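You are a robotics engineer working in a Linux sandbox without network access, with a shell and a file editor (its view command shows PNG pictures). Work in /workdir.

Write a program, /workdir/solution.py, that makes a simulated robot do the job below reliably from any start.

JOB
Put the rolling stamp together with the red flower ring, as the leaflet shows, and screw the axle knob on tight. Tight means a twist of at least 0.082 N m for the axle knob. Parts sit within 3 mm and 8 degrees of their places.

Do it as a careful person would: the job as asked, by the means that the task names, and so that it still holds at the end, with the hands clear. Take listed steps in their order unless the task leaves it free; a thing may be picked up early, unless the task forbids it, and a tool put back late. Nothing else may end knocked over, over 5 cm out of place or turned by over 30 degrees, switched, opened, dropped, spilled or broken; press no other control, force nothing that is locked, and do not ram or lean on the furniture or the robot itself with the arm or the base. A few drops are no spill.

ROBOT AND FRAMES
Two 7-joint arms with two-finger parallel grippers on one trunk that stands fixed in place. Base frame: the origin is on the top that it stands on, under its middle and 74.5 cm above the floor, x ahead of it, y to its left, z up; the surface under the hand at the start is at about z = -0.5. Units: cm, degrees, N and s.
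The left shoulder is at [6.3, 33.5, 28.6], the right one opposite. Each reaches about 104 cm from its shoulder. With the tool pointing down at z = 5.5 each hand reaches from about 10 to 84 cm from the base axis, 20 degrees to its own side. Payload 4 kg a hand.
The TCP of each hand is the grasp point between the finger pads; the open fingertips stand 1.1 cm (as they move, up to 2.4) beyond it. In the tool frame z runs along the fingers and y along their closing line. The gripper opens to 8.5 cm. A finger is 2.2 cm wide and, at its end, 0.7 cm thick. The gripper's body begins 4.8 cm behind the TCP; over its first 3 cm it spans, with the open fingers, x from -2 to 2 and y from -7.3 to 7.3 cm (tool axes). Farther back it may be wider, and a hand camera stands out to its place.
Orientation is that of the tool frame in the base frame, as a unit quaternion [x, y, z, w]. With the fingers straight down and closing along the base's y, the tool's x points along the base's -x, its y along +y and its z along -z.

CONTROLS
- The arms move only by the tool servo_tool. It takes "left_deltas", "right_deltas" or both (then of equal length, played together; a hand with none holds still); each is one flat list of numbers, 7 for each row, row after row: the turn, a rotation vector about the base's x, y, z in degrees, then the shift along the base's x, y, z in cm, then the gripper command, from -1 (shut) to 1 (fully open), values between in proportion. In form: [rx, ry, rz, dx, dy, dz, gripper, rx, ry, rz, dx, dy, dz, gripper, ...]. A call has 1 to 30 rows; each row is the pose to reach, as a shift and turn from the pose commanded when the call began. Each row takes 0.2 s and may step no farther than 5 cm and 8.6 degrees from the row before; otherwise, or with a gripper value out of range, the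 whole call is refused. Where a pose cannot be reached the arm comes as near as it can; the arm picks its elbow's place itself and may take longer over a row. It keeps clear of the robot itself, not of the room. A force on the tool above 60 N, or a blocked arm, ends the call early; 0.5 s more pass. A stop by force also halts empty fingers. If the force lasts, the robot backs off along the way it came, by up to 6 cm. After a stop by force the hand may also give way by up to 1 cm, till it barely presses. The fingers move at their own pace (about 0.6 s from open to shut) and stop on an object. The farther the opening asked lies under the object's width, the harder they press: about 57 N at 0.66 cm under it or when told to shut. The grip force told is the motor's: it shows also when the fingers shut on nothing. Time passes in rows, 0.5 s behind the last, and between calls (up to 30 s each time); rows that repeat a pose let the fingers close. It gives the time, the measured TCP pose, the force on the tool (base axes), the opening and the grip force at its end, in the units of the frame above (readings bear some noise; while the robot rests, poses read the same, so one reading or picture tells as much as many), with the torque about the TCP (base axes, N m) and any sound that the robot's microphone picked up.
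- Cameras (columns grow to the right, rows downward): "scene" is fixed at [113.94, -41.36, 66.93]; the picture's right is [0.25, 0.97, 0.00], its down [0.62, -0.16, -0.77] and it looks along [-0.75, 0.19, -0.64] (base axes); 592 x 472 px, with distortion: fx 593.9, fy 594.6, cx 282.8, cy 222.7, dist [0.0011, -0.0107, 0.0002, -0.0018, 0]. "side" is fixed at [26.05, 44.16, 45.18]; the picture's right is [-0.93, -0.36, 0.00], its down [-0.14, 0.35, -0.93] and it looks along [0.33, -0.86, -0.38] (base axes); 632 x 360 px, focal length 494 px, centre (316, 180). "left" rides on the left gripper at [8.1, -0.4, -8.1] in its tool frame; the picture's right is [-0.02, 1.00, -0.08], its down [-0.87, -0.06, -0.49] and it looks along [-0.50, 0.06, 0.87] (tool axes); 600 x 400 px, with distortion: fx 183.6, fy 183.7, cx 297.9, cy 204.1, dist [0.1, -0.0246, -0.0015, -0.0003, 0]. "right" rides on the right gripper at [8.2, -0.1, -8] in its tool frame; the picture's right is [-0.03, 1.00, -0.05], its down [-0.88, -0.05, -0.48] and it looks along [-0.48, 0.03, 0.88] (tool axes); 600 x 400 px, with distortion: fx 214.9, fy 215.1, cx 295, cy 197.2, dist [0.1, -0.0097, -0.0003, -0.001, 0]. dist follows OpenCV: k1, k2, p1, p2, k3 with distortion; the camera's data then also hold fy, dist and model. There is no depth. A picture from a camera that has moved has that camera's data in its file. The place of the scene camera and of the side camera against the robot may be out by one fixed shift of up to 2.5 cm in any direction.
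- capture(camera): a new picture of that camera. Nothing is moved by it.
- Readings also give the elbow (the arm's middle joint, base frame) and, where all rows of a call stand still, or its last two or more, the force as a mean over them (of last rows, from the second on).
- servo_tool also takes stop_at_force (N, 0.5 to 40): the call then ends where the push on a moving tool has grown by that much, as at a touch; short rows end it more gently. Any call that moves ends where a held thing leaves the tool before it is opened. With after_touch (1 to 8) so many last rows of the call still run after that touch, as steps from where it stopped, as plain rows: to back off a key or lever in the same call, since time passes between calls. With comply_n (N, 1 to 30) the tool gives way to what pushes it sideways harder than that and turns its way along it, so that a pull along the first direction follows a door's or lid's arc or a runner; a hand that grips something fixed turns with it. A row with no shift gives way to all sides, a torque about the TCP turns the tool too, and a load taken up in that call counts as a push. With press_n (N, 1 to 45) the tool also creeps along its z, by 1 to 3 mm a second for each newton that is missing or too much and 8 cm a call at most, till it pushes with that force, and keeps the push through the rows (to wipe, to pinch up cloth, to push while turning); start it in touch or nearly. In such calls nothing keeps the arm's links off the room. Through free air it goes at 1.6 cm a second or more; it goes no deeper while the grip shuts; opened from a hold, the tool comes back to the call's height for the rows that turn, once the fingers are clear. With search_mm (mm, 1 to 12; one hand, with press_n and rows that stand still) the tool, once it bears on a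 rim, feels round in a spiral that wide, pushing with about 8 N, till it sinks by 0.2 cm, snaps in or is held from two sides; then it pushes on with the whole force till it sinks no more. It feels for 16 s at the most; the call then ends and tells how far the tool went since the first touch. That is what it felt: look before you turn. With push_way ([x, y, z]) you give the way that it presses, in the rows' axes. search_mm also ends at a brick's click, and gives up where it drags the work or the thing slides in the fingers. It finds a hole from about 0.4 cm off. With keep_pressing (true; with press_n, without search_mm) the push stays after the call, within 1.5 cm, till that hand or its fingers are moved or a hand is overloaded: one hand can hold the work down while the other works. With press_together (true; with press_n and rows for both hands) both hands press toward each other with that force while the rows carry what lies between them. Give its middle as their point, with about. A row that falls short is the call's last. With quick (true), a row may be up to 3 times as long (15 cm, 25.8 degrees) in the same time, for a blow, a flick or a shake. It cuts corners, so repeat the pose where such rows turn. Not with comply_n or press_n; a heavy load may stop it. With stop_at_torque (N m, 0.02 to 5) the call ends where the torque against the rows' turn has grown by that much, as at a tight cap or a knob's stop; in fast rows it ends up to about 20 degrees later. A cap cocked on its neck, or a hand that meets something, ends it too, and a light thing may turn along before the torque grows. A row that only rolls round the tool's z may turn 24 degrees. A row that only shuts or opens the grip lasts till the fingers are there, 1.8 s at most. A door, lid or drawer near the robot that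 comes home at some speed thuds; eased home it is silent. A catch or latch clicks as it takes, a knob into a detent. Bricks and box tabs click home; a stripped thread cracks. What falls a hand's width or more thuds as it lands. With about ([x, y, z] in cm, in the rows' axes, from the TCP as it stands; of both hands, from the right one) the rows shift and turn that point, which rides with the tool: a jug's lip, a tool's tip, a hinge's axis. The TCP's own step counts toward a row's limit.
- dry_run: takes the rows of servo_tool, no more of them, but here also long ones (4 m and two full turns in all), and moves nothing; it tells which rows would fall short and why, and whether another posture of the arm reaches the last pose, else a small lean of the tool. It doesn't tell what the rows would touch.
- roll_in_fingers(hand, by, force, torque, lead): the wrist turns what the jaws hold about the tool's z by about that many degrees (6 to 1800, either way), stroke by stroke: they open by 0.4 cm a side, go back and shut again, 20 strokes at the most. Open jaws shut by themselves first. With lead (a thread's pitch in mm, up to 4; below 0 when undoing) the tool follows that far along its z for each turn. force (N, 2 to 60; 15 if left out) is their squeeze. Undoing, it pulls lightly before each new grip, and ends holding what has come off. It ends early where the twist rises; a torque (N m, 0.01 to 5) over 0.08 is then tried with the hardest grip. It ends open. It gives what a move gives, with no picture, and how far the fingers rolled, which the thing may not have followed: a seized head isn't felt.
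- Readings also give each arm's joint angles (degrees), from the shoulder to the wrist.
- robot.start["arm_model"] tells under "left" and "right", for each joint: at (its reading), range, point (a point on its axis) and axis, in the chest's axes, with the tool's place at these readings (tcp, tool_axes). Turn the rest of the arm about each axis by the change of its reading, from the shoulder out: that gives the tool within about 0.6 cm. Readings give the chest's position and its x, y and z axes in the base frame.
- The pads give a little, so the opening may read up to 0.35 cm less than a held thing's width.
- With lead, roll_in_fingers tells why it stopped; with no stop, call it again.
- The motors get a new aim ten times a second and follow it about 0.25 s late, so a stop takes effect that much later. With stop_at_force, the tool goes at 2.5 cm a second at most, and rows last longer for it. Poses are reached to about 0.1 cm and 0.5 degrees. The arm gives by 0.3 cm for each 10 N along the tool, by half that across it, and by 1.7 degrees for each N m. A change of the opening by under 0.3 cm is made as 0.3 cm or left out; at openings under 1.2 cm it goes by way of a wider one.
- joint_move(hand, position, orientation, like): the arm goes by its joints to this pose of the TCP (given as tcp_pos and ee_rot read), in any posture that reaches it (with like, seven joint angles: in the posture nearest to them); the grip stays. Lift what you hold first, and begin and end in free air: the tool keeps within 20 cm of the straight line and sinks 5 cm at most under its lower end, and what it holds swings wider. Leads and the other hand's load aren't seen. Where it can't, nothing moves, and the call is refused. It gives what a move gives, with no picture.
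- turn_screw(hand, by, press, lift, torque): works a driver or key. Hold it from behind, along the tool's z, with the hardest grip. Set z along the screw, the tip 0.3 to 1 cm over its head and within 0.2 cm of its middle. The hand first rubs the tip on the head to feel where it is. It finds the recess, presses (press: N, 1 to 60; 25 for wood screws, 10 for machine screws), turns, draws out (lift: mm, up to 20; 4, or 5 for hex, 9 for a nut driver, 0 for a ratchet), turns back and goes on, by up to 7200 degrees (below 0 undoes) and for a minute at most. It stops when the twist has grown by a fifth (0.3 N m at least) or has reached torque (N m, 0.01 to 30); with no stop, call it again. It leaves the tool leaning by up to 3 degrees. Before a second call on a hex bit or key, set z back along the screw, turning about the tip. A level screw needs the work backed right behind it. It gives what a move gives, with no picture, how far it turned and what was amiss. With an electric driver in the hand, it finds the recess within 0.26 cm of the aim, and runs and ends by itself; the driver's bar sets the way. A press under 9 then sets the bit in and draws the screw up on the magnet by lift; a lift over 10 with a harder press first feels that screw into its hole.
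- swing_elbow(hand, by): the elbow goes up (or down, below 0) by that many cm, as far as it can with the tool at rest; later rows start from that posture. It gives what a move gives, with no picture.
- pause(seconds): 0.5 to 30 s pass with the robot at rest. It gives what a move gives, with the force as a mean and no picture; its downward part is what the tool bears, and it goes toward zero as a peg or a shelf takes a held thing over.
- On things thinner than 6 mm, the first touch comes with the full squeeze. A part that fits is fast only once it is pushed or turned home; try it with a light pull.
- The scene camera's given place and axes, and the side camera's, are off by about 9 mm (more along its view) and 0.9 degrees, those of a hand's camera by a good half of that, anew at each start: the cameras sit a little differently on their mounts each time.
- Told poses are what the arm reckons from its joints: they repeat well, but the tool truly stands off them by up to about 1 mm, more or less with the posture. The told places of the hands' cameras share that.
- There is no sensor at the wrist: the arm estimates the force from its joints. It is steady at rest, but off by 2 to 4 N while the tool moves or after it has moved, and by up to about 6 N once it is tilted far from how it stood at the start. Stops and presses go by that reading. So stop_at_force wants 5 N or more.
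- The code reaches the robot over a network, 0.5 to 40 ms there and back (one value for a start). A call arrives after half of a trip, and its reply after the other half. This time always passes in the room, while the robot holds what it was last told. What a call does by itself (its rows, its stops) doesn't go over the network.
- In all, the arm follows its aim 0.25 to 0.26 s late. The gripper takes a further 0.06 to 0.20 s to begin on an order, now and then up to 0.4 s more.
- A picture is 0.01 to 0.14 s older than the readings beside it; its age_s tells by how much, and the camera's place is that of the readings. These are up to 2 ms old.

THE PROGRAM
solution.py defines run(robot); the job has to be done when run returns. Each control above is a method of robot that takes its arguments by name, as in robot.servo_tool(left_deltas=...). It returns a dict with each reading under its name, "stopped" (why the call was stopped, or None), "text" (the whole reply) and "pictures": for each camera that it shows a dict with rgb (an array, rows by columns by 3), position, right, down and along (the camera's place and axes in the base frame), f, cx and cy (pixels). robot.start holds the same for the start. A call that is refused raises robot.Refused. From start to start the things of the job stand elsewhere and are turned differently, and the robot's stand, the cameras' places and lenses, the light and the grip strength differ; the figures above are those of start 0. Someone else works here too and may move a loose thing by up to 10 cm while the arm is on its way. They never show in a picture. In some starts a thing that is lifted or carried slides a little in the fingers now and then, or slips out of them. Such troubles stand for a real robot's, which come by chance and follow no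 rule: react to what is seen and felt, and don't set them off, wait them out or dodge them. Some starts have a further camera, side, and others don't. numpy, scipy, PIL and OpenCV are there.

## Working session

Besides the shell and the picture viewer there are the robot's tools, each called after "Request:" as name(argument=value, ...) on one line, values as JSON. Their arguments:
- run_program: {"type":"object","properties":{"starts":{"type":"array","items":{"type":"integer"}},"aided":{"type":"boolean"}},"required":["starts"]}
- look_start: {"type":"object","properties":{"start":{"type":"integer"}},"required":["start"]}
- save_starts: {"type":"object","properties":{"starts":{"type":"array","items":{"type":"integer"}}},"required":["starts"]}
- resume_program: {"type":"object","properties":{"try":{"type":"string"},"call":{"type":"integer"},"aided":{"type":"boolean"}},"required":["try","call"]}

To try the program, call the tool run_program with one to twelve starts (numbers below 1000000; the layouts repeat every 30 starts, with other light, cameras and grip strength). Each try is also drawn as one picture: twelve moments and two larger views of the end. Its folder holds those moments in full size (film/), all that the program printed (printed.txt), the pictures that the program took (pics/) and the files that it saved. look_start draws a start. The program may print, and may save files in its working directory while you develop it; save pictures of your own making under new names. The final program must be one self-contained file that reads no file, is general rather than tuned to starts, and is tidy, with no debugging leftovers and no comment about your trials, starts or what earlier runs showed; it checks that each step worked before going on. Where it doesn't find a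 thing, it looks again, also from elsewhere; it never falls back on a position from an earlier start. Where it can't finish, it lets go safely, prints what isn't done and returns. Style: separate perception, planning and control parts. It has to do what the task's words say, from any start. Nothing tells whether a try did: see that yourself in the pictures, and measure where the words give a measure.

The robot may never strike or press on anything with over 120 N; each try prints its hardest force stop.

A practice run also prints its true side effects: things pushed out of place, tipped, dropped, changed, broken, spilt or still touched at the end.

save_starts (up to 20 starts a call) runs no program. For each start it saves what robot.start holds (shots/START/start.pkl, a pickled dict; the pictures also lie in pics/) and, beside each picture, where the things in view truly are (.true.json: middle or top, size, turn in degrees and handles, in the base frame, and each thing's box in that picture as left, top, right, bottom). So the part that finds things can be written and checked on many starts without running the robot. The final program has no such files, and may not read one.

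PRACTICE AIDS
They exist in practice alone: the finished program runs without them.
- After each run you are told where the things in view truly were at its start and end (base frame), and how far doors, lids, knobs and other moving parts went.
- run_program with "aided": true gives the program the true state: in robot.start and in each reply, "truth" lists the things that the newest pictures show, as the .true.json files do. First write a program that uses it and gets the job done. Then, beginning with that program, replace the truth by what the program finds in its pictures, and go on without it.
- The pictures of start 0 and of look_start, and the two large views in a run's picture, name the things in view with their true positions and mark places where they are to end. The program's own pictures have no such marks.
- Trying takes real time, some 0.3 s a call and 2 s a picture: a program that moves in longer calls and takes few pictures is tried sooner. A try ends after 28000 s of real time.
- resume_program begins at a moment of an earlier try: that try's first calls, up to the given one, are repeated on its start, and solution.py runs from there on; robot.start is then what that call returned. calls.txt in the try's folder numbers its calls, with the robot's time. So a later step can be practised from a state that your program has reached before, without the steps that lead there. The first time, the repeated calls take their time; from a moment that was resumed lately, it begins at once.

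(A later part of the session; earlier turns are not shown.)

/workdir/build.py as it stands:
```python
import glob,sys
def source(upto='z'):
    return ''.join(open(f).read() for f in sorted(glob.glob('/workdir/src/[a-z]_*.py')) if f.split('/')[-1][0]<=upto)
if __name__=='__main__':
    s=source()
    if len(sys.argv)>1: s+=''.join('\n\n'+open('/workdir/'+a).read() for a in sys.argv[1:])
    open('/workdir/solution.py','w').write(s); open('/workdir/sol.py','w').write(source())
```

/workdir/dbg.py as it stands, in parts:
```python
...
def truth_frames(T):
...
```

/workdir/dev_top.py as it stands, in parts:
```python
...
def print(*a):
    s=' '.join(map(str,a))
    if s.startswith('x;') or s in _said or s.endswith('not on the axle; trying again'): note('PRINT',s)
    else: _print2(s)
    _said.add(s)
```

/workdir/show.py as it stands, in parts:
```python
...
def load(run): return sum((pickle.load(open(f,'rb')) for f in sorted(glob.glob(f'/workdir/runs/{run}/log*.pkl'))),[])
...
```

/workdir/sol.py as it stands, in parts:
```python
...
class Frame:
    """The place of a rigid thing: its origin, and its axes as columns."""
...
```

Request:
run_program(starts=[241], aided=true)

```text
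start 241: the program ran to its end; ended at 795 s after 449 calls; force stops 0; side effects: none; picture: runs/056_start241/film.png
truly, at the start (base frame, cm): roller handle middle [55.0, -21.0, 3.9], turned -35.0 degrees; spacer middle [69.5, -9.8, 0.7], turned 68.0 degrees; roller drum middle [88.3, -22.8, 2.1], turned 16.0 degrees; flower ring middle [56.0, -6.7, 1.9], turned -5.0 degrees; side disc middle [40.8, -5.6, 1.2], turned 160.0 degrees; axle knob middle [51.1, 0.6, 1.2], turned -49.0 degrees; rolling stamp leaflet middle [45.9, -44.2, 13.1], turned 149.0 degrees; project board middle [60.5, -20.5, 0.2], turned 148.0 degrees; dot ring middle [71.2, -35.4, 1.9], turned 148.0 degrees
truly, at the end (base frame, cm): roller handle middle [47.0, -14.9, 3.9], turned 84.0 degrees; spacer middle [69.5, -9.8, 0.7], turned 68.0 degrees; roller drum middle [88.3, -22.8, 2.1], turned 16.0 degrees; flower ring middle [56.0, -6.7, 1.9], turned -5.0 degrees; side disc middle [40.8, -5.6, 1.2], turned 160.0 degrees; axle knob middle [51.1, 0.6, 1.2], turned -49.0 degrees; rolling stamp leaflet middle [45.9, -44.2, 13.1], turned 149.0 degrees; project board middle [60.5, -20.5, 0.2], turned 148.0 degrees
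the handle was not found; trying again
the handle was not found; trying again
the spacer was not found; trying again
the spacer was not found; trying again
the spacer was not found; trying again
the spacer was not found; trying again
the spacer was not found; trying again
the spacer was not found. Not done: putting on the spacer, putting on the drum, putting on the flower ring, putting on the side disc, putting on the axle knob, screwing the axle knob tight.
calls 449 pics 206 clock 794.5 real 637
```

```bash
cd /workdir && python build.py && export OMP_NUM_THREADS=1 && grep -E "measure|PRINT|axle \(|axle None" runs/056_start241/trace.txt | cut -c1-130 | head -20; python - <<'EOF'
from show import *
L=load('056_start241')
e=[e for e in L if e['places']][0]
print(e['n'],e['mount'].round(2),e['board'][0].round(2)); 
for n,f in e['places'].items(): print(n,f[0].round(2),round(Frame(*f).tilt))
T={}
for x in L[:12]: T.update(x['truth'])
print({n:f.at.round(2).tolist() for n,f in truth_frames(T).items()})
EOF
python show.py 056_start241 13 30; python - <<'EOF'
import cv2
im=cv2.imread('/workdir/v/a.png'); cv2.imwrite('/workdir/v/a.png',cv2.resize(im,None,fx=0.8,fy=0.8,interpolation=cv2.INTER_AREA))
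EOF
```

```text
   measure handle None
   measure handle None
   measure handle None
   measure handle None
PRINT the handle was not found; trying again
   measure handle None
   measure handle None
   measure handle None
PRINT the handle was not found; trying again
   measure handle None
   measure handle None
   measure handle (array([ 48.64, -16.65,   0.33]), 0, array([-0.1 , -0.04, -0.27]))
   measure handle None
   measure handle (array([ 48.62, -16.63,   0.33]), 0, array([-0.11, -0.02, -0.27]))
   measure spacer None
PRINT the spacer was not found; trying again
   measure spacer None
   measure spacer None
PRINT the spacer was not found; trying again
   measure spacer None
30 [ 0.28 -0.11 -1.01  0.39  0.22  1.33] [ 60.45 -20.46   0.33]
axle knob [51.    0.61  0.33] 0
flower ring [55.89 -6.74  0.34] 0
side disc [40.67 -5.59  0.37] 0
dot ring [ 71.19 -35.41   0.31] 0
handle [ 48.61 -16.64   0.29] 0
spacer [69.48 -9.73 -0.31] 0
drum [ 88.2  -22.77   0.38] 0
{'roller handle': [48.73, -16.61, 0.6], 'spacer': [69.5, -9.8, -0.2], 'roller drum': [88.3, -22.8, 0.6], 'flower ring': [56.0, -6.7, 0.6], 'side disc': [40.8, -5.6, 0.6], 'axle knob': [51.1, 0.6, 0.6], 'rolling stamp leaflet': [50.87, -35.93, -0.1], 'project board': [60.5, -20.5, 0.6], 'dot ring': [71.2, -35.4, 0.6]}
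```

View /workdir/v/a.png

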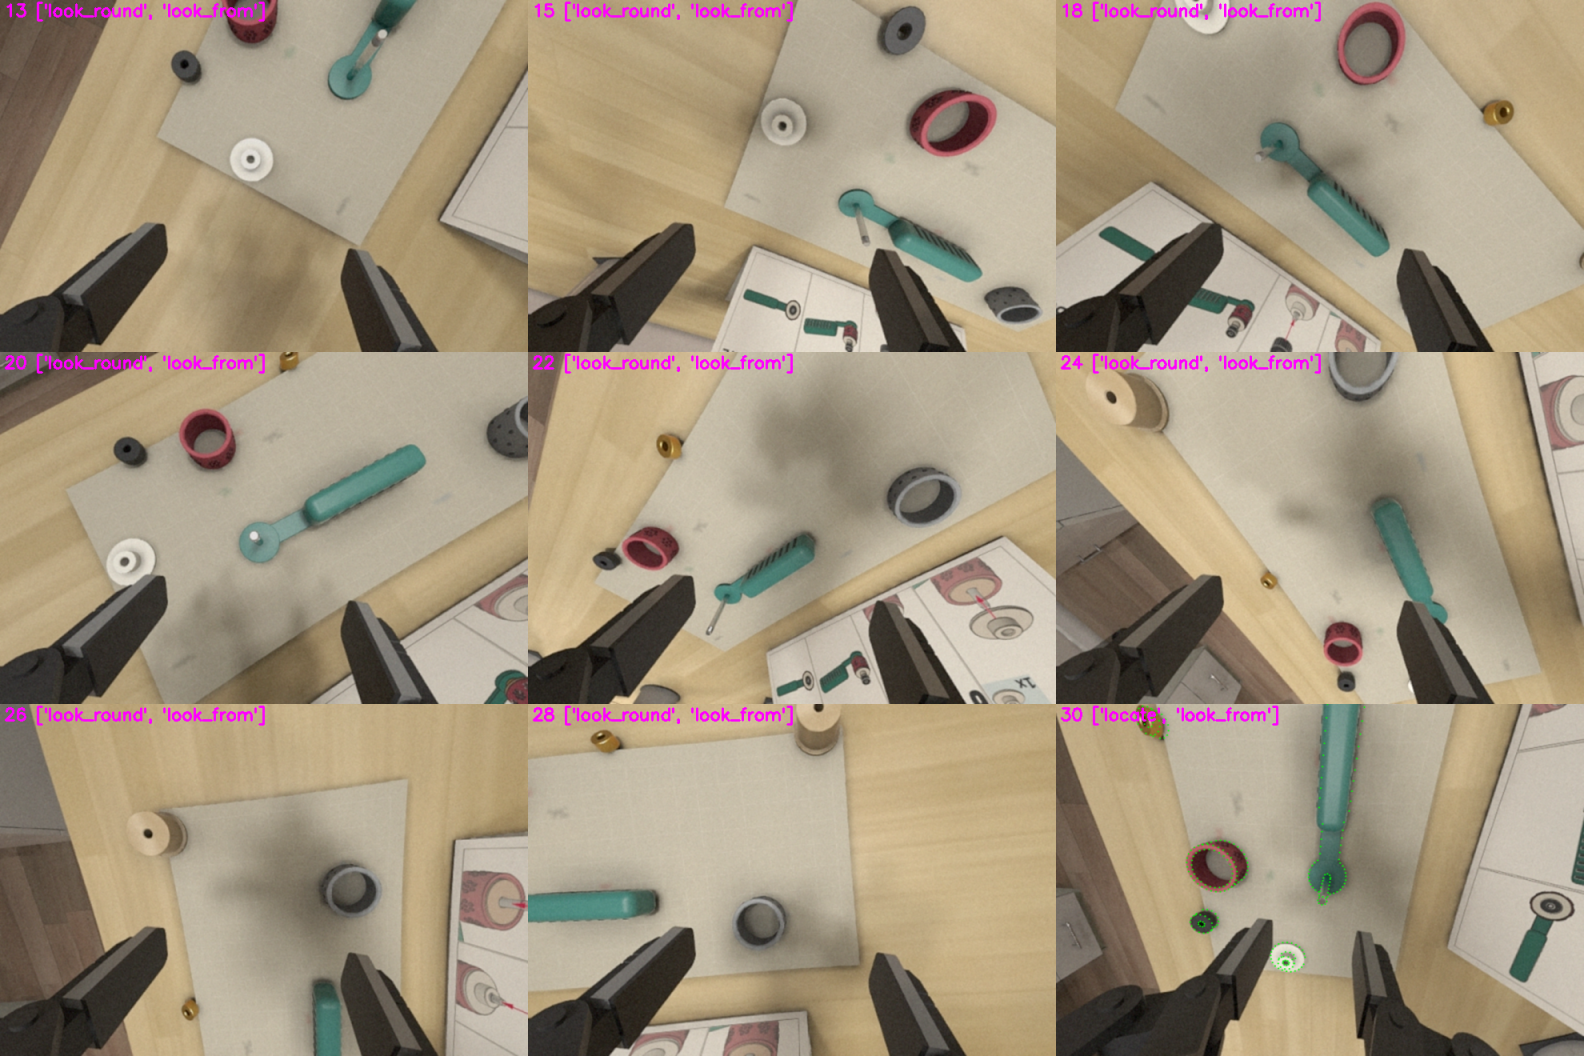

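```bash
cd /workdir && md5sum solution.py && ls src && wc -l src/*.py && ls runs | tail -5 && cat src/c_*.py
```

```text
a3c871380377ea03ecc58303823bacb4  solution.py
a_head.py
b_things.py
c_vision.py
d_search.py
e_planning.py
g_control.py
h_job.py
   93 src/a_head.py
  102 src/b_things.py
  311 src/c_vision.py
  311 src/d_search.py
  378 src/e_planning.py
  128 src/g_control.py
  446 src/h_job.py
 1769 total
055_start238
055_start239
055_start240
055_start241
056_start241


# ======================================================================================
# Perception: pictures, outlines and fits
# ======================================================================================

def nearest(image, pixels):
    index = np.rint(pixels).astype(int)
    return image[np.clip(index[..., 1], 0, image.shape[0] - 1), np.clip(index[..., 0], 0, image.shape[1] - 1)]


def blur(image, pixels):
    return cv2.GaussianBlur(image, (0, 0), pixels)


class Mount:
    """How a camera truly sits against its told place: a turn and a shift in its own axes."""

    def __init__(self):
        self.error = np.zeros(6)


class View:
    """A picture with its camera, and a map of the direction and distinctness of its edges."""

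    def __init__(self, picture, mount=None, tool=None, opening=None):
        u, _, v = np.linalg.svd(np.array([picture['right'], picture['down'], picture['along']]).T)
        self.told = Frame(np.array(picture['position'], float), u @ v)
        self.focal = vec(picture['f'], picture.get('fy', picture['f']))
        self.centre = vec(picture['cx'], picture['cy'])
        self.distortion = picture.get('dist', np.zeros(5))
        self.mount = mount or Mount()
        self.tool = tool
        self.doubt = 2.5 if tool is None else 0.9   # how far off, in cm, it may place a thing
        self.rgb = blur(np.asarray(picture['rgb'], np.float32), 0.7)
        self.tones = np.log(self.rgb + 25)
        self.edges = self._edge_map()
        self.clear = np.ones(self.rgb.shape[:2], np.uint8)
        self.clear[:3] = self.clear[-3:] = self.clear[:, :3] = self.clear[:, -3:] = 0
        if tool is not None:
            self._mask_fingers(opening)

    @property
    def camera(self):
        return self.told @ Frame(self.mount.error[3:], turn(self.mount.error[:3]))

    def project(self, points):
        """Pixels of these points; far outside the picture for those the lens does not cover."""
        local = self.camera.into(points)
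        depth = np.maximum(local[..., 2], 1e-3)
        x, y = local[..., 0] / depth, local[..., 1] / depth
        k1, k2, p1, p2, k3 = self.distortion
        r2 = np.minimum(x * x + y * y, 3.5)
        gain = 1 + r2 * (k1 + r2 * (k2 + r2 * k3))
        bent = np.stack([x * gain + 2 * p1 * x * y + p2 * (r2 + 2 * x * x),
                         y * gain + 2 * p2 * x * y + p1 * (r2 + 2 * y * y)], -1)
        return np.clip(bent * self.focal + self.centre, -5000, 5000)

    def normals(self, points, tangents):
        """Pixels of these edge points, and the unit normals of the edges there."""
        pixels = self.project(points)
        along = self.project(points + 0.02 * tangents) - pixels
        along /= norm(along)[..., None] + 1e-9
        return pixels, along[..., ::-1] * (1, -1)

    def scale(self, point):
        """Pixels for each cm at this point."""
        return self.focal[0] / max(self.camera.into(point)[2], 1.0)

    def sees(self, pixels):
        return nearest(self.clear, pixels) > 0

    def hide(self, points):
        """Leave out of all searches what lies within these points."""
        cv2.fillConvexPoly(self.clear, cv2.convexHull(np.rint(self.project(points)).astype(np.int32)), 0)

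    def colours(self, pixels):
        return np.stack([map_coordinates(self.rgb[..., channel], [pixels[..., 1], pixels[..., 0]],
                                         order=1, mode='nearest') for channel in range(3)], -1)

    def edge_support(self, pixels, normals):
        """1 on a distinct edge with this normal, -1 on one across it, 0 where there is none."""
        edges = nearest(self.edges, pixels)
        nx, ny = normals[..., 0], normals[..., 1]
        return edges[..., 0] * (nx * nx - ny * ny) + edges[..., 1] * 2 * nx * ny

    def _edge_map(self):
        gx, gy = cv2.Scharr(self.tones, -1, 1, 0) / 32, cv2.Scharr(self.tones, -1, 0, 1) / 32
        xx, yy, xy = (gx * gx).sum(2), (gy * gy).sum(2), (gx * gy).sum(2)
        energy = xx + yy
        floor = max(4 * np.median(energy), 0.012 ** 2)
        divisor = np.maximum(energy, 0.6 * cv2.dilate(energy, np.ones((3, 3)))) + floor
        return np.dstack([xx - yy, 2 * xy]) / divisor[..., None]

    def _mask_fingers(self, opening):
        tip, inner = fingertip_reach(opening), opening / 2
        pad = ((-1.2, 1.2), (inner - 0.05, inner + 0.85), (tip - 3.8, tip + 0.1))
        link = ((-1.5, 1.5), (inner - 0.4, inner + 3.3), (tip - 6.5, tip - 3.4))
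        knuckle = ((-2.0, 2.0), (0.0, 7.5), (-8.0, -6.0))
        for box, side in itertools.product((pad, link, knuckle), (1, -1)):
            corners = np.array(list(itertools.product(*(np.linspace(*span, 4) for span in box))))
            self.hide(self.tool.out(corners * (1, side, 1)))


def inside(shape, points):
    """Which of these points, given in the shape's frame, lie in its material."""
    x, y, z = np.moveaxis(points, -1, 0)
    radial = np.hypot(x, y)
    result = np.zeros(z.shape, bool)
    for radius, bore, z0, z1 in shape.tubes:
        result |= (radial < radius - 0.02) & (radial > bore + 0.02) & (z > z0) & (z < z1 - 0.02)
    for x0, x1, half, z0, z1, corner in shape.bars:
        beyond = np.stack([abs(x - (x0 + x1) / 2) - (x1 - x0) / 2, abs(y) - half,
                           abs(z - (z0 + z1) / 2) - (z1 - z0) / 2], -1) + corner + 0.05
        result |= norm(np.maximum(beyond, 0)) <= corner
    return result


def segments(*ends, step=1.0):
    """Points and tangents along straight lines, each given by its two ends."""
    lines = [np.linspace(a, b, int(norm(vec(*b) - a) / step) + 1) for a, b in ends]
    tangents = [np.broadcast_to((line[-1] - line[0]) / norm(line[-1] - line[0]), line.shape) for line in lines]
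    return np.concatenate(lines), np.concatenate(tangents)


def rectangle(half, step):
    corners = [(*(vec(*half) * signs), 0) for signs in ((1, 1), (-1, 1), (-1, -1), (1, -1))]
    return segments(*zip(corners, corners[1:] + corners[:1]), step=step)


def tube_edges(tube, eye, scale):
    """The edges of a tube that face the eye, each as (points, tangents, outward directions)."""
    radius, bore, z0, z1 = tube
    off_axis = norm(eye[:2])
    wall_pixels = scale * (z1 - z0) * off_axis / norm(eye - z1 * UP)
    facing, averted = (z1, z0) if eye[2] > (z0 + z1) / 2 else (z0, z1)
    for r, z, kind in ((radius, facing, 'rim'), (radius, averted, 'foot'), (bore, facing, 'bore')):
        angles = np.linspace(0, 2 * np.pi, int(min(max(2.5 * r * scale, 16), 72)), endpoint=False)
        outward = np.stack([np.cos(angles), np.sin(angles), 0 * angles], -1)
        wall_seen = outward @ eye > radius
        keep = {'rim': ~wall_seen | (wall_pixels > 4), 'foot': wall_seen,
                'bore': np.full(len(angles), bore > 0)}[kind]
        yield r * outward[keep] + z * UP, np.cross(UP, outward[keep]), outward[keep], kind == 'bore'
    if off_axis > radius and wall_pixels > 4:
        heights = np.linspace(z0, z1, int(min(wall_pixels / 2.5, 20)) + 2)[1:-1, None]
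        for side in (1, -1):
            outward = way(bearing(eye) + side * np.degrees(np.arccos(radius / off_axis)))
            ones = np.ones_like(heights)
            yield radius * outward + heights * UP, ones * UP, ones * outward, False


def bar_edges(bar, eye):
    """The two long edges of a bar as the eye sees them."""
    x0, x1, half, z0, z1, corner = bar
    angles = np.radians(np.arange(5, 360, 10))
    outward = np.stack([0 * angles, np.cos(angles), np.sin(angles)], -1)
    section = (np.sign(outward) * (0, half - corner, (z1 - z0) / 2 - corner) + corner * outward
               + (z0 + z1) / 2 * UP)
    sight = np.arctan2(section[:, 1] - eye[1], eye[2] - section[:, 2])
    steps = np.arange(x0 + corner + 0.4, x1 - corner, 0.4)[:, None]
    ones = np.ones_like(steps)
    for k in (sight.argmin(), sight.argmax()):
        sideways = vec(0, np.sign(section[k, 1]), 0)
        yield section[k] + steps * (1, 0, 0), ones * (1, 0, 0), ones * sideways, False


def sheet_edges(half, eye):
    """The edges of a flat top whose side faces are hidden from the eye."""
    points, tangents = rectangle(half, 1.0)
    outward = np.cross(tangents, UP)
    keep = ((eye - points) * outward).sum(1) < 0
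    yield points[keep], tangents[keep], outward[keep], False


@dataclass
class Outline:
    """Points on the edges of a shape that a view shows, in the shape's frame."""
    points: np.ndarray
    tangents: np.ndarray
    outward: np.ndarray
    group: np.ndarray       # edges of one group grow or shrink together

    @staticmethod
    def of(shape, place, view):
        eye = place.into(view.camera.at)
        scale = view.scale(place.out(shape.height / 2 * UP))
        solids = ([tube_edges(tube, eye, scale) for tube in shape.tubes]
                  + [bar_edges(bar, eye) for bar in shape.bars]
                  + [sheet_edges(half, eye) for half in shape.sheets])
        edges = [(points, tangents, outward, np.full(len(points), 2 * k + is_bore))
                 for k, solid in enumerate(solids) for points, tangents, outward, is_bore in solid]
        whole = Outline(*(np.concatenate(column) for column in zip(*edges)))
        rays = (eye - whole.points) / norm(eye - whole.points)[:, None]
        marched = whole.points[:, None] + np.arange(0.08, 9, 0.12)[:, None] * rays[:, None]
        return whole.only(~inside(shape, marched).any(1))

    def only(self, keep):
        return Outline(self.points[keep], self.tangents[keep], self.outward[keep], self.group[keep])

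    def seen(self, place, view):
        return view.normals(place.out(self.points), self.tangents @ place.axes.T)


def support(shape, place, view, least=0.5):
    """How well the picture's edges bear out the shape at this place, from about 0 to 1."""
    pixels, normals = Outline.of(shape, place, view).seen(place, view)
    seen = view.sees(pixels)
    return (view.edge_support(pixels, normals) * seen).sum() / max(seen.sum(), least * len(seen), 1)


def best_shift(view, pixels, normals, reach):
    """The shift in the picture, up to reach pixels, that lays an outline best on its edges."""
    steps = np.arange(-int(reach), int(reach) + 1)
    shifts = np.stack(np.meshgrid(steps, steps), -1)
    moved = pixels + shifts[:, :, None]
    score = (view.edge_support(moved, normals) * view.sees(moved)).mean(-1)
    score = blur(score, 0.7) - 0.05 * (norm(shifts) / max(reach, 1)) ** 2
    return shifts.reshape(-1, 2)[score.argmax()]


def find_edges(view, pixels, normals, reach):
    """The nearby edge along each normal: its pixel, and its weight (0 where there is none)."""
    steps = np.arange(-reach - 0.75, reach + 0.76, 0.25)
    profile = view.colours(pixels[:, None] + steps[:, None] * normals[:, None])
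    slope, steps = norm(profile[:, 6:] - profile[:, :-6]) / 1.5, steps[3:-3]
    peaks = (slope[:, 1:-1] >= slope[:, :-2]) & (slope[:, 1:-1] > slope[:, 2:])
    best = (peaks * slope[:, 1:-1] * np.exp(-(steps[1:-1] / reach) ** 2)).argmax(1) + 1
    before, top, after = (slope[np.arange(len(best)), best + k] for k in (-1, 0, 1))
    offset = steps[best] + 0.125 * np.clip((after - before) / (2 * top - before - after + 1e-6), -1, 1)
    found = pixels + offset[:, None] * normals
    aligned = np.clip(view.edge_support(found, normals) * 1.5, 0, 1)
    return found, peaks.any(1) * view.sees(found) * aligned * top / np.hypot(top, 5.0)


def match(shape, place, view, search, least=0.7):
    """The shift in pixels that lays a shape's outline on the picture's edges, and its support there.

    The support is None where the picture shows less than the least share of the outline.
    """
    pixels, normals = Outline.of(shape, place, view).seen(place, view)
    if view.sees(pixels).mean() < least:
        return np.zeros(2), None
    shift = best_shift(view, pixels, normals, min(search * view.scale(place.at), 35))
    found, weight = find_edges(view, pixels + shift, normals, 2.0)
    gaps = ((found - pixels - shift) * normals).sum(1)
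    shift = shift + np.linalg.lstsq(weight[:, None] * normals, weight * gaps, rcond=1e-3)[0]
    return shift, view.edge_support(pixels + shift, normals)[view.sees(pixels + shift)].mean()


def calibrate(mount, places, views, search):
    """Correct a camera's mount till its views agree on where the parts stand; returns their places."""
    marks = []
    for (k, (part, place)), view in itertools.product(enumerate(places.items()), views):
        shift, borne_out = match(part.shape, place, view, search)
        if (borne_out or 0) > 0.45:
            middle = place.out((4, 0, 1.5) if part is HANDLE else part.shape.height * 0.75 * UP)
            marks.append((k, view, middle, view.project(middle) + shift))

    def misfit(state):
        mount.error, moves = state[:6], state[6:].reshape(-1, 3)
        errors = np.ravel([view.project(middle + moves[k]) - pixel for k, view, middle, pixel in marks]) / 0.5
        return np.r_[errors, state[:6] / 0.6, moves.ravel()]

    state = np.r_[mount.error, np.zeros(3 * len(places))]
    for loss in ('soft_l1', 'cauchy'):
        state = least_squares(misfit, state, loss=loss, f_scale=1.5, max_nfev=25).x
    mount.error = state[:6]
    return {part: place.shifted(move) for (part, place), move in zip(places.items(), state[6:].reshape(-1, 3))}


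def fit(shape, place, views, slack, search=1.2):
    """Move a shape till its outlines lie on the edges of all views.

    slack: the spread of the first guess along and about the axes of the base (3 shifts, 3 turns).
    search: how far off, in cm, an outline is sought in each picture.
    Returns the place, and the support for it in the worst of the views.
    """
    groups = 2 * len(shape.tubes + shape.bars + shape.sheets)
    spread = np.r_[slack, [0.04] * groups]
    state = np.zeros(len(spread))

    def apply(state):
        values = state * spread
        return Frame(place.at + values[:3], turn(values[3:6]) @ place.axes), values[6:]

    def model(outline, moved, growth):
        return moved.out(outline.points + growth[outline.group, None] * outline.outward)

    def misfit(state):
        moved, growth = apply(state)
        errors = np.concatenate([
            ((view.project(model(outline, moved, growth)) - found) * normals).sum(1) * weight
            for view, outline, found, normals, weight in matches]) / noise
        return np.r_[np.sign(errors) * np.sqrt(np.log1p(errors ** 2)), state]

    for shift_reach, edge_reach, noise in ((search, 0, 3.0), (0.2, 2.5, 1.0), (0, 2.0, 0.6), (0, 1.5, 0.5)):
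        moved, growth = apply(state)
        matches = []
        for view in views:
            outline = Outline.of(shape, moved, view)
            found, normals = view.normals(model(outline, moved, growth), outline.tangents @ moved.axes.T)
            weight = view.sees(found)
            if shift_reach:
                reach = min(shift_reach * view.scale(moved.at), 35)
                found = found + best_shift(view, found, normals, reach)
            if edge_reach:
                found, weight = find_edges(view, found, normals, edge_reach)
            matches.append((view, outline, found, normals, weight))
        state = least_squares(misfit, state, method='lm', max_nfev=8 * len(state)).x
    moved, _ = apply(state)
    return moved, min(support(shape, moved, view) for view in views)
```

```bash
cd /workdir && cat src/d_*.py && cat show.py && cat t31.py && cat t45.py
```

```text
# ======================================================================================
# Perception: finding things on the table
# ======================================================================================

class Plan:
    """A level grid on which pictures are laid out to search them for a figure."""

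    def __init__(self, frame, half, cell):
        self.cell = cell
        x, y = np.meshgrid(*(np.arange(-h, h + cell / 2, cell) for h in half))
        self.points = frame.out(np.stack([x, y, 0 * x], -1))

    def pixels(self, view, height=0.0):
        return view.project(self.points + height * UP).astype(np.float32)

    def steps(self, view):
        """The direction of a view's colour steps along x and y, weak ones shortened."""
        pixels = self.pixels(view)
        seen = view.sees(pixels).astype(np.float32)
        tones = cv2.remap(view.tones, pixels, None, cv2.INTER_LINEAR)
        tones -= 0.6 * tones.mean(2, keepdims=True)
        gy, gx = np.gradient(blur(tones, 1.2), axis=(0, 1))
        gain = cv2.erode(seen, np.ones((5, 5))) / np.sqrt((gx * gx + gy * gy).sum(2) + 0.015 ** 2)
        return gx * gain[..., None], gy * gain[..., None], seen

    def edges(self, view, height):
        """A view's edge map as it lies on the plane at this height, and where the view sees it."""
        pixels = self.pixels(view, height)
        c, s = np.moveaxis(cv2.remap(view.edges, pixels, None, cv2.INTER_LINEAR), -1, 0)
        angle = np.arctan2(s, c) / 2
        normal = np.stack([np.cos(angle), np.sin(angle)], -1)
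        gy, gx = ((change * normal).sum(-1) for change in np.gradient(pixels, axis=(0, 1)))
        seen = view.sees(pixels).astype(np.float32)
        strength = seen * np.hypot(c, s) / (gx * gx + gy * gy + 1e-9)
        return strength * (gx * gx - gy * gy), strength * 2 * gx * gy, seen

    def gather(self, layer, offsets, weights=1.0):
        """For each grid point, the weighted sum of the layer at these offsets from it."""
        cells = np.rint(offsets[:, 1::-1] / self.cell).astype(int)
        reach = abs(cells).max()
        kernel = np.zeros((2 * reach + 1,) * 2, np.float32)
        np.add.at(kernel, tuple((cells + reach).T), weights)
        return cv2.filter2D(layer, -1, kernel, borderType=cv2.BORDER_CONSTANT)

    def pool(self, views, sums, counts=(), least=1.0):
        """The mean of a score over several views, each allowed to be a little off."""
        windows = (np.ones((2 * int(view.doubt / self.cell) + 1,) * 2) for view in views)
        total = sum(0.8 * cv2.dilate(summed, window) + 0.2 * summed for summed, window in zip(sums, windows))
        return total / (sum(counts) + least)


def find_board(views):
    """The board's top (its x axis pointing back to the robot), and a score for it.

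    The board is the rectangle with one and the same colour step all round it.
    """
    plan = Plan(Frame.level((50, 0, 0)), (65, 100), 0.5)
    layers = [plan.steps(view) for view in views]
    points, tangents = rectangle(BOARD_HALF, 0.5)
    weights = 1 + abs(tangents[:, 1])
    best = -np.inf, None
    for yaw in np.arange(90, 270, 2.0):
        axes = turn(yaw * UP)
        offsets, (nx, ny, _) = points @ axes.T, (np.cross(UP, tangents) @ axes.T).T * weights
        sums = [norm(plan.gather(gx, offsets, nx) + plan.gather(gy, offsets, ny)) for gx, gy, _ in layers]
        score = plan.pool(views, sums, [plan.gather(seen, offsets, weights) for *_, seen in layers], sum(weights))
        if score.max() > best[0]:
            best = score.max(), Frame(plan.points.reshape(-1, 3)[score.argmax()], axes)
    return best[::-1]


def align(view, shown, board):
    """Shift a view's camera so that the board comes to its place, if the view shows it near there."""
    if norm(board.at - shown.at) < BOARD_HALF[1]:
        view.told = view.told.shifted(board.at - shown.at)


def on_leaflet(x, up):
    """A point of the leaflet's face, in a frame in the middle of its front foot."""
    return x, up * np.sin(np.radians(LEAFLET_LEAN)), up * np.cos(np.radians(LEAFLET_LEAN))


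def leaflet_scorer(view):
    """A function that tells how well the view shows the leaflet at each of some feet, turned by some axes."""
    spots, half = np.array([on_leaflet(*spot) for spot in LEAFLET_PRINT]), LEAFLET_HALF_WIDTH
    lines, tangents = segments(
        *[(on_leaflet(-half, up), on_leaflet(half, up)) for up in (0.3, 14.2, 27.3, LEAFLET_LENGTH)],
        *[(on_leaflet(x, 1), on_leaflet(x, 27)) for x in (-half, -10, 0, 10, half)], step=3.0)
    brightness = view.tones[..., 0] + view.tones[..., 1]
    darkness = np.clip(blur(cv2.dilate(brightness, np.ones((19, 19))), 4) - blur(brightness, 3), 0, 1.2)
    darkness -= blur(darkness, 15)
    soft = copy.copy(view)
    soft.edges = blur(view.edges, 2.0) - blur(view.edges, 10)

    def score(feet, axes):
        pixels = view.project(feet[..., None, :] + spots @ axes.T)
        found = (nearest(darkness, pixels) * view.sees(pixels)).mean(-1)
        pixels, normals = view.normals(feet[..., None, :] + lines @ axes.T, tangents @ axes.T)
        found += (soft.edge_support(pixels, normals) * view.sees(pixels)).mean(-1)
        sight = (view.camera.at - feet) @ axes - spots.mean(0)
        facing = sight @ np.cross((1, 0, 0), on_leaflet(0, 1)) / norm(sight)
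        return found * np.clip(2.5 * facing - 0.25, 0, 1)

    return score


def find_leaflet(board, views):
    """The leaflet, which stands at one of the board's long sides."""
    scorers = [leaflet_scorer(view) for view in views]
    best = -np.inf, None
    for side, swing in itertools.product((0, 180), np.arange(-28, 28.1, 2)):
        plan = Plan(board @ Frame(22 * way(side + 90) - BOARD_THICKNESS * UP), (26, 11), 0.75)
        axes = turn((board.yaw + side + swing) * UP)
        score = plan.pool(views, [scorer(plan.points, axes) for scorer in scorers])
        nearest_end = abs(board.into(plan.points)[..., 1]) - LEAFLET_HALF_WIDTH / 2 * abs(way(swing)[1])
        score[nearest_end < BOARD_HALF[1] - 2] = 0
        if score.max() > best[0]:
            best = score.max(), Frame(plan.points.reshape(-1, 3)[score.argmax()], axes)
    return best[1]


def likeness(part, tones):
    """How like the part's colour these tones are, from 0 to 1."""
    red, green, blue = np.moveaxis(tones, -1, 0)
    tints = np.stack([red - green, blue - green, (red + green + blue) / 3], -1)
    return (1 / (1 + (norm((tints - part.tint[:3]) / TINT_SPREAD) / part.tint[3]) ** 4)).astype(np.float32)


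def top_face(part):
    radius, bore, _, top = part.shape.tubes[0 if part is HANDLE else -1]
    return np.vstack([circle(r) for r in np.linspace(max(bore, AXLE_RADIUS), radius, 4)[1:3]]) + top * UP


def colour_match(part, place, view):
    return np.median(likeness(part, nearest(view.tones, view.project(place.out(top_face(part))))))


def part_map(plan, view, part):
    """For each grid point: how well the view shows the part standing there, and how much of it."""
    rims = [(r, top) for *radii, _, top in part.shape.tubes for r in radii if r > 0]
    length = 48 * sum(r for r, _ in rims)
    edges = seen = 0
    for radius, top in rims:
        straight_on, diagonal, clear = plan.edges(view, top)
        (x, y, _), offsets = circle(1.0).T, circle(radius)
        edges += (plan.gather(straight_on, offsets, x * x - y * y)
                  + plan.gather(diagonal, offsets, 2 * x * y)) * radius / length
        seen += plan.gather(clear, offsets) * radius / length
    face = top_face(part)
    colour = cv2.remap(likeness(part, view.tones), plan.pixels(view, face[0, 2]), None, cv2.INTER_LINEAR)
    return np.maximum(edges, 0) * plan.gather(colour, face) / len(face), seen


def grip_colour(handle, view):
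    """How much of the handle's colour a view shows along its grip at this place, from 0 to 1."""
    along = [(x, y, 0.5 if x < 6.5 else 3.0) for x in np.arange(3, 17, 0.5) for y in (-0.5, 0.5)]
    pixels = view.project(handle.out(along))
    return (likeness(HANDLE, nearest(view.tones, pixels)) * view.sees(pixels)).mean()


def handle_yaw(foot, views):
    """The way from the axle to the grip, roughly."""
    yaws = np.arange(0, 360, 2.0)
    score = [sum(grip_colour(Frame.level(foot, yaw), view) for view in views) for yaw in yaws]
    return yaws[sum(np.roll(score, k) for k in (-2, -1, 0, 1, 2)).argmax()]


def turned_to_fit(handle, views):
    """The handle's place, turned about its axle to where the views show its grip, if they do."""
    grip = Shape(bars=HANDLE.shape.bars[1:])
    turns = [Frame.level(handle.at, handle.yaw + by) for by in np.arange(-45, 45.1, 0.5)]
    score = [sum(support(grip, place, view, 1.0) * grip_colour(place, view) for view in views) for place in turns]
    return turns[np.argmax(score)] if max(score) > 0.15 else handle


def centred(shape, place, view):
    """The place, shifted a little on its level till the shape's outline fits the view."""
    return fit(shape, place, [view], (0.2, 0.2, 0.001, 0.001, 0.001, 0.001), search=0.15)[0]


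class Scene:
    """What is known of the table and of the things on it."""

    def __init__(self, board, leaflet):
        self.board, self.leaflet = board, leaflet
        self.places = {}        # of the handle and of the parts that lie about
        self.stacked = {}       # the parts on the axle, from the bottom up, with the heights of their feet

    def shape(self, part):
        """A part's shape; the handle's includes what has been put on it."""
        return sum((p.shape.raised(z) for p, z in self.stacked.items() if part is HANDLE), part.shape)

    def inset(self, points):
        """How far inside the board's edge these points lie."""
        return (BOARD_HALF - abs(self.board.into(points)[..., :2])).min(-1)

    def ground(self, points, margin=0.0):
        return self.board.at[2] - BOARD_THICKNESS * (self.inset(points) < -margin)

    def posts(self, *left_out):
        return [post for part, place in self.places.items() if part not in left_out
                for post in posts(self.shape(part), place)]

    def marks(self, part):
        """What to search for to find a part: for the handle, its topmost part or, if that is gone, the next."""
        stack = [replace(top, shape=top.shape.raised(z)) for top, z in self.stacked.items() if part is HANDLE]
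        return [part, *stack][-2:]

    def search(self, parts, plan, views):
        """The likeliest place of each part on the plan, with its score; no two things share a place on the ground."""
        scores = {}
        for part in parts:
            scores[part] = np.max([plan.pool(views, *zip(*(part_map(plan, view, mark) for view in views)), least=0.5)
                                   for mark in self.marks(part)], 0)
            scores[part][self.behind_leaflet(plan.points)] = 0
        found, taken, low = {}, self.posts(*parts), plan.points[..., 2] < self.board.at[2] + 2
        while scores:
            for part, (x, y, radius, _) in itertools.product(scores, taken):
                scores[part][low & (norm(plan.points[..., :2] - (x, y)) < radius + part.shape.radius - 1.0)] = 0
            part = max(scores, key=lambda part: scores[part].max())
            score = scores.pop(part)
            foot = plan.points.reshape(-1, 3)[score.argmax()]
            place = Frame.level(foot, handle_yaw(foot, views) if part is HANDLE else 0.0)
            found[part], taken = (place, score.max()), posts(part.shape, place)
        return found

    def take_stock(self, views, mount):
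        """Find all things, correct the camera's mount and the board's place by them, and do both once more."""
        for searches in ((1.8, 0.5), (0.8, 0.4)):
            found = self.search(LOOSE_THINGS, Plan(self.board, BOARD_HALF + 13, 0.15), views)
            self.places = {part: place for part, (place, _) in found.items()}
            for search in searches:
                self.places = calibrate(mount, self.places, views, search)
            rise = np.median([place.at[2] for place in self.places.values()]) - self.board.at[2]
            self.board, _ = fit(BOARD, self.board.shifted(rise * UP), views, (1.5, 1.5, 0.001, 0.001, 0.001, 1.5), 1.6)
        for view in views:
            self.track(view)

    def refind(self, parts, plan, views, least=0.0):
        """Note the places of those parts that the views bear out somewhere on the plan; returns these parts."""
        missing = set(parts)
        for part, (guess, score) in self.search(parts, plan, views).items() if views else ():
            if score > least and (place := self.settle(part, guess, views, missing)):
                self.places[part] = place
                missing.remove(part)
        return set(parts) - missing

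    def behind_leaflet(self, points):
        x, y, _ = np.moveaxis(self.leaflet.into(points), -1, 0)
        return (y > 0.5) & (abs(x) < LEAFLET_HALF_WIDTH + y)

    def may_lean(self, part, place):
        """Whether a part at this place may rest on the board's edge or on another thing."""
        return self.inset(place.at) < 2.0 or any(norm(place.at[:2] - (x, y)) < radius + part.shape.radius
                                                 for x, y, radius, _ in self.posts(part))

    def settle(self, part, place, views, missing=()):
        """A part's place as the views show it near there; None if they don't bear it out or it is another's."""
        shape, least = self.shape(part), 0.4 if part is HANDLE else 0.7
        shown = [view for view in views if match(shape, place, view, 0.0, least)[1] is not None]
        if not shown:
            return None
        if part is HANDLE:
            place, _ = fit(shape, place, shown, (1, 1, 0.3, 0.01, 0.01, 3))
            place, borne_out = fit(shape, turned_to_fit(place, shown), shown, (1, 1, 0.3, 0.01, 0.01, 3))
            return place if borne_out > 0.42 else None
        lean = 10.0 if self.may_lean(part, place) else 0.01
        place, borne_out = fit(shape, place, shown, (1, 1, 0.3, lean, lean, 0.01))
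        alike = max(colour_match(part, place, view) for view in shown)
        free = all(norm(self.places[other].at - place.at) > 1.0 for other in self.places.keys() - {part, *missing})
        return place if borne_out > 0.42 and alike > 0.15 and free else None

    def hide_nearer(self, part, view):
        """Leave out of a view the things that may cover some of a part."""
        eye = view.camera.at[:2]
        for x, y, radius, top in self.posts(part):
            if norm(eye - (x, y)) < norm(eye - self.places[part].at[:2]):
                view.hide(np.vstack([circle(radius, 12) + (x, y, z) for z in (self.board.at[2], top)]))

    def measure(self, part, views):
        """A part's exact place from close views, the first of them from over it; None if it is not there."""
        if part is not HANDLE:
            self.hide_nearer(part, views[-1])
        place = self.settle(part, self.places[part], views)
        if place is None or place.tilt > 5:
            return place
        ground = self.ground(place.out((part.along, 0, 0)), margin=0.6)
        level = place.at[2] if place.at[2] > ground + 0.35 else ground
        return centred(self.shape(part), Frame.level((*place.at[:2], level), place.yaw), views[0])

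    def measure_axle(self, view):
        """The handle's exact place from a view down its axle; None if it is not there."""
        place = self.settle(HANDLE, self.places[HANDLE], [view])
        if place is None:
            return None
        top = KNOB.shape.raised(self.stacked[KNOB]) if KNOB in self.stacked else AXLE_FACE
        return centred(top, Frame.level((*place.at[:2], self.board.at[2]), place.yaw), view)

    def round_axle(self, part, view):
        """Whether a view down the axle shows the part's rim round it."""
        rim = Shape(tuple((r, 0, *heights) for r, _, *heights in part.shape.tubes)).raised(self.stacked[part])
        return match(rim, self.places[HANDLE], view, 0.15, least=0.0)[1] > 0.3

    def track(self, view):
        """Notice which things have been moved, as far as this view shows them."""
        for part, place in self.places.items():
            _, borne_out = match(self.shape(part), place, view, 0.5)
            if borne_out is not None and borne_out < 0.3 and view.scale(place.at) > 6:
                self.refind([part], Plan(Frame.level(place.at), (12, 12), 0.15), [view], least=0.2)
import sys
from dbg import *
PN={p.name:p for p in NAMES.values()}
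def load(run): return sum((pickle.load(open(f,'rb')) for f in sorted(glob.glob(f'/workdir/runs/{run}/log*.pkl'))),[])
def view_of(e):
    m=Mount(); m.error=e['mount']; return mkview(e,m)
def scene_of(e):
    sc=Scene(Frame(*e['board']),Frame(*e['leaflet'])); sc.places={PN[n]:Frame(*f) for n,f in e['places'].items()}; sc.stacked={PN[n]:(e['stacked'][n] if isinstance(e['stacked'],dict) else PN[n].seat) for n in e['stacked']}; return sc
def annotate(e,k=1.5):
    v=view_of(e); im=np.asarray(e['pic']['rgb'],np.uint8)[...,::-1].copy(); im=(255*(im/255.)**0.8).astype(np.uint8); im=cv2.resize(im,None,fx=k,fy=k,interpolation=cv2.INTER_CUBIC)
    if e['board']:
        sc=scene_of(e); B=[(sc.shape(p),f) for p,f in sc.places.items()]
        if e['part']: B.append((PN[e['part']].shape,v.tool@Frame(*e['held'])))
        for sh,f in B:
            p,_=Outline.of(sh,f,v).seen(f,v)
            for q in ((p+0.5)*k-0.5)[::2]: cv2.circle(im,(int(q[0]*4),int(q[1]*4)),3,(0,255,0),-1,cv2.LINE_AA,2)
    return im
if __name__=='__main__':
    L=load(sys.argv[1]); a,b=int(sys.argv[2]),int(sys.argv[3]); E=[e for e in L if a<=e['n']<=b]
    cols=2 if len(E)<=4 else 3
    mont([annotate(e) for e in E],'v/a.png',cols,900 if cols==2 else 660,[f"{e['n']} {e['stack'][-2:]}" for e in E])
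# whole survey, offline, against the truth; old result in brackets
from show import *
import time
seen=set(); cases=[]
for d in sorted(glob.glob('runs/02[6-9]_*')+glob.glob('runs/0[3-9]*'))[::-1]:
    s=int(d.split('start')[1])
    if s not in seen and glob.glob(d+'/log00.pkl'): seen.add(s); cases.append(d)
if len(sys.argv)>2: cases=['runs/'+a for a in sys.argv[2:]]
else: cases=cases[int(sys.argv[1])::2]
for d in cases:
    L=pickle.load(open(d+'/log00.pkl','rb')); S=[e for e in L if 'survey' in e['stack']][:8]
    after=[e for e in L if e['places'] and 'survey' not in e['stack']]
    if not S or not after: continue
    T={}
    for e in S: T.update(e['truth'])
    F=truth_frames(T); m=Mount(); V=[mkview(e,m) for e in S]; t=time.time()
    sc=Scene(Frame(*S[0]['board']),Frame(*S[0]['leaflet'])); sc.take_stock(V,m); old=scene_of(after[0])
    def err(sc):
        E={n:sc.places[p].at-F[n].at for n,p in NAMES.items() if n in F and p in sc.places}
        a=max(E,key=lambda n:norm(E[n][:2])); b=max((n for n in E if T[n]['tilt']<3),key=lambda n:abs(E[n][2]))
        return 'xy %.2f %s z %+.2f %s floor %+.2f'%(norm(E[a][:2]),NAMES[a].name[:3],E[b][2],NAMES[b].name[:3],sc.board.at[2]-np.median([F[n].at[2] for n in E]))
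    print(d[5:],err(sc),'[',err(old),'] mz %.2f %.0fs'%(m.error[5],time.time()-t),flush=True)
from show import *
# replay each measure with and without hiding nearer things
hn=Scene.hide_nearer
for run in sys.argv[2:]:
  for d in sorted(glob.glob('runs/%s*'%run))[int(sys.argv[1])::2]:
    L=load(d[5:]); tr=open(d+'/trace.txt').read().split('\n'); byn={e['n']:i for i,e in enumerate(L)}; worst=0; n=0
    for k,l in enumerate(tr):
        if l.startswith('   measure'):
            name=[p for p in PN if l[11:].startswith(p)][0]; part=PN[name]
            if part is HANDLE: continue
            i=byn[int(tr[k-1].split()[0])]; E=L[i-1:i+1]; out=[]
            for f in (lambda *a:None,hn):
                Scene.hide_nearer=f; sc=scene_of(E[-1]); out.append(sc.measure(part,[view_of(e) for e in E]))
            n+=1
            if (out[0] is None)!=(out[1] is None): print(d,E[-1]['n'],name,[o and (o.at.round(2),round(o.tilt)) for o in out])
            elif out[0]:
                dd=norm(out[0].at-out[1].at); worst=max(worst,dd)
                if dd>0.05: print(d,E[-1]['n'],name,[o and (o.at.round(2),round(o.tilt)) for o in out],l)
    print(d,n,'worst %.3f'%worst,flush=True)
```

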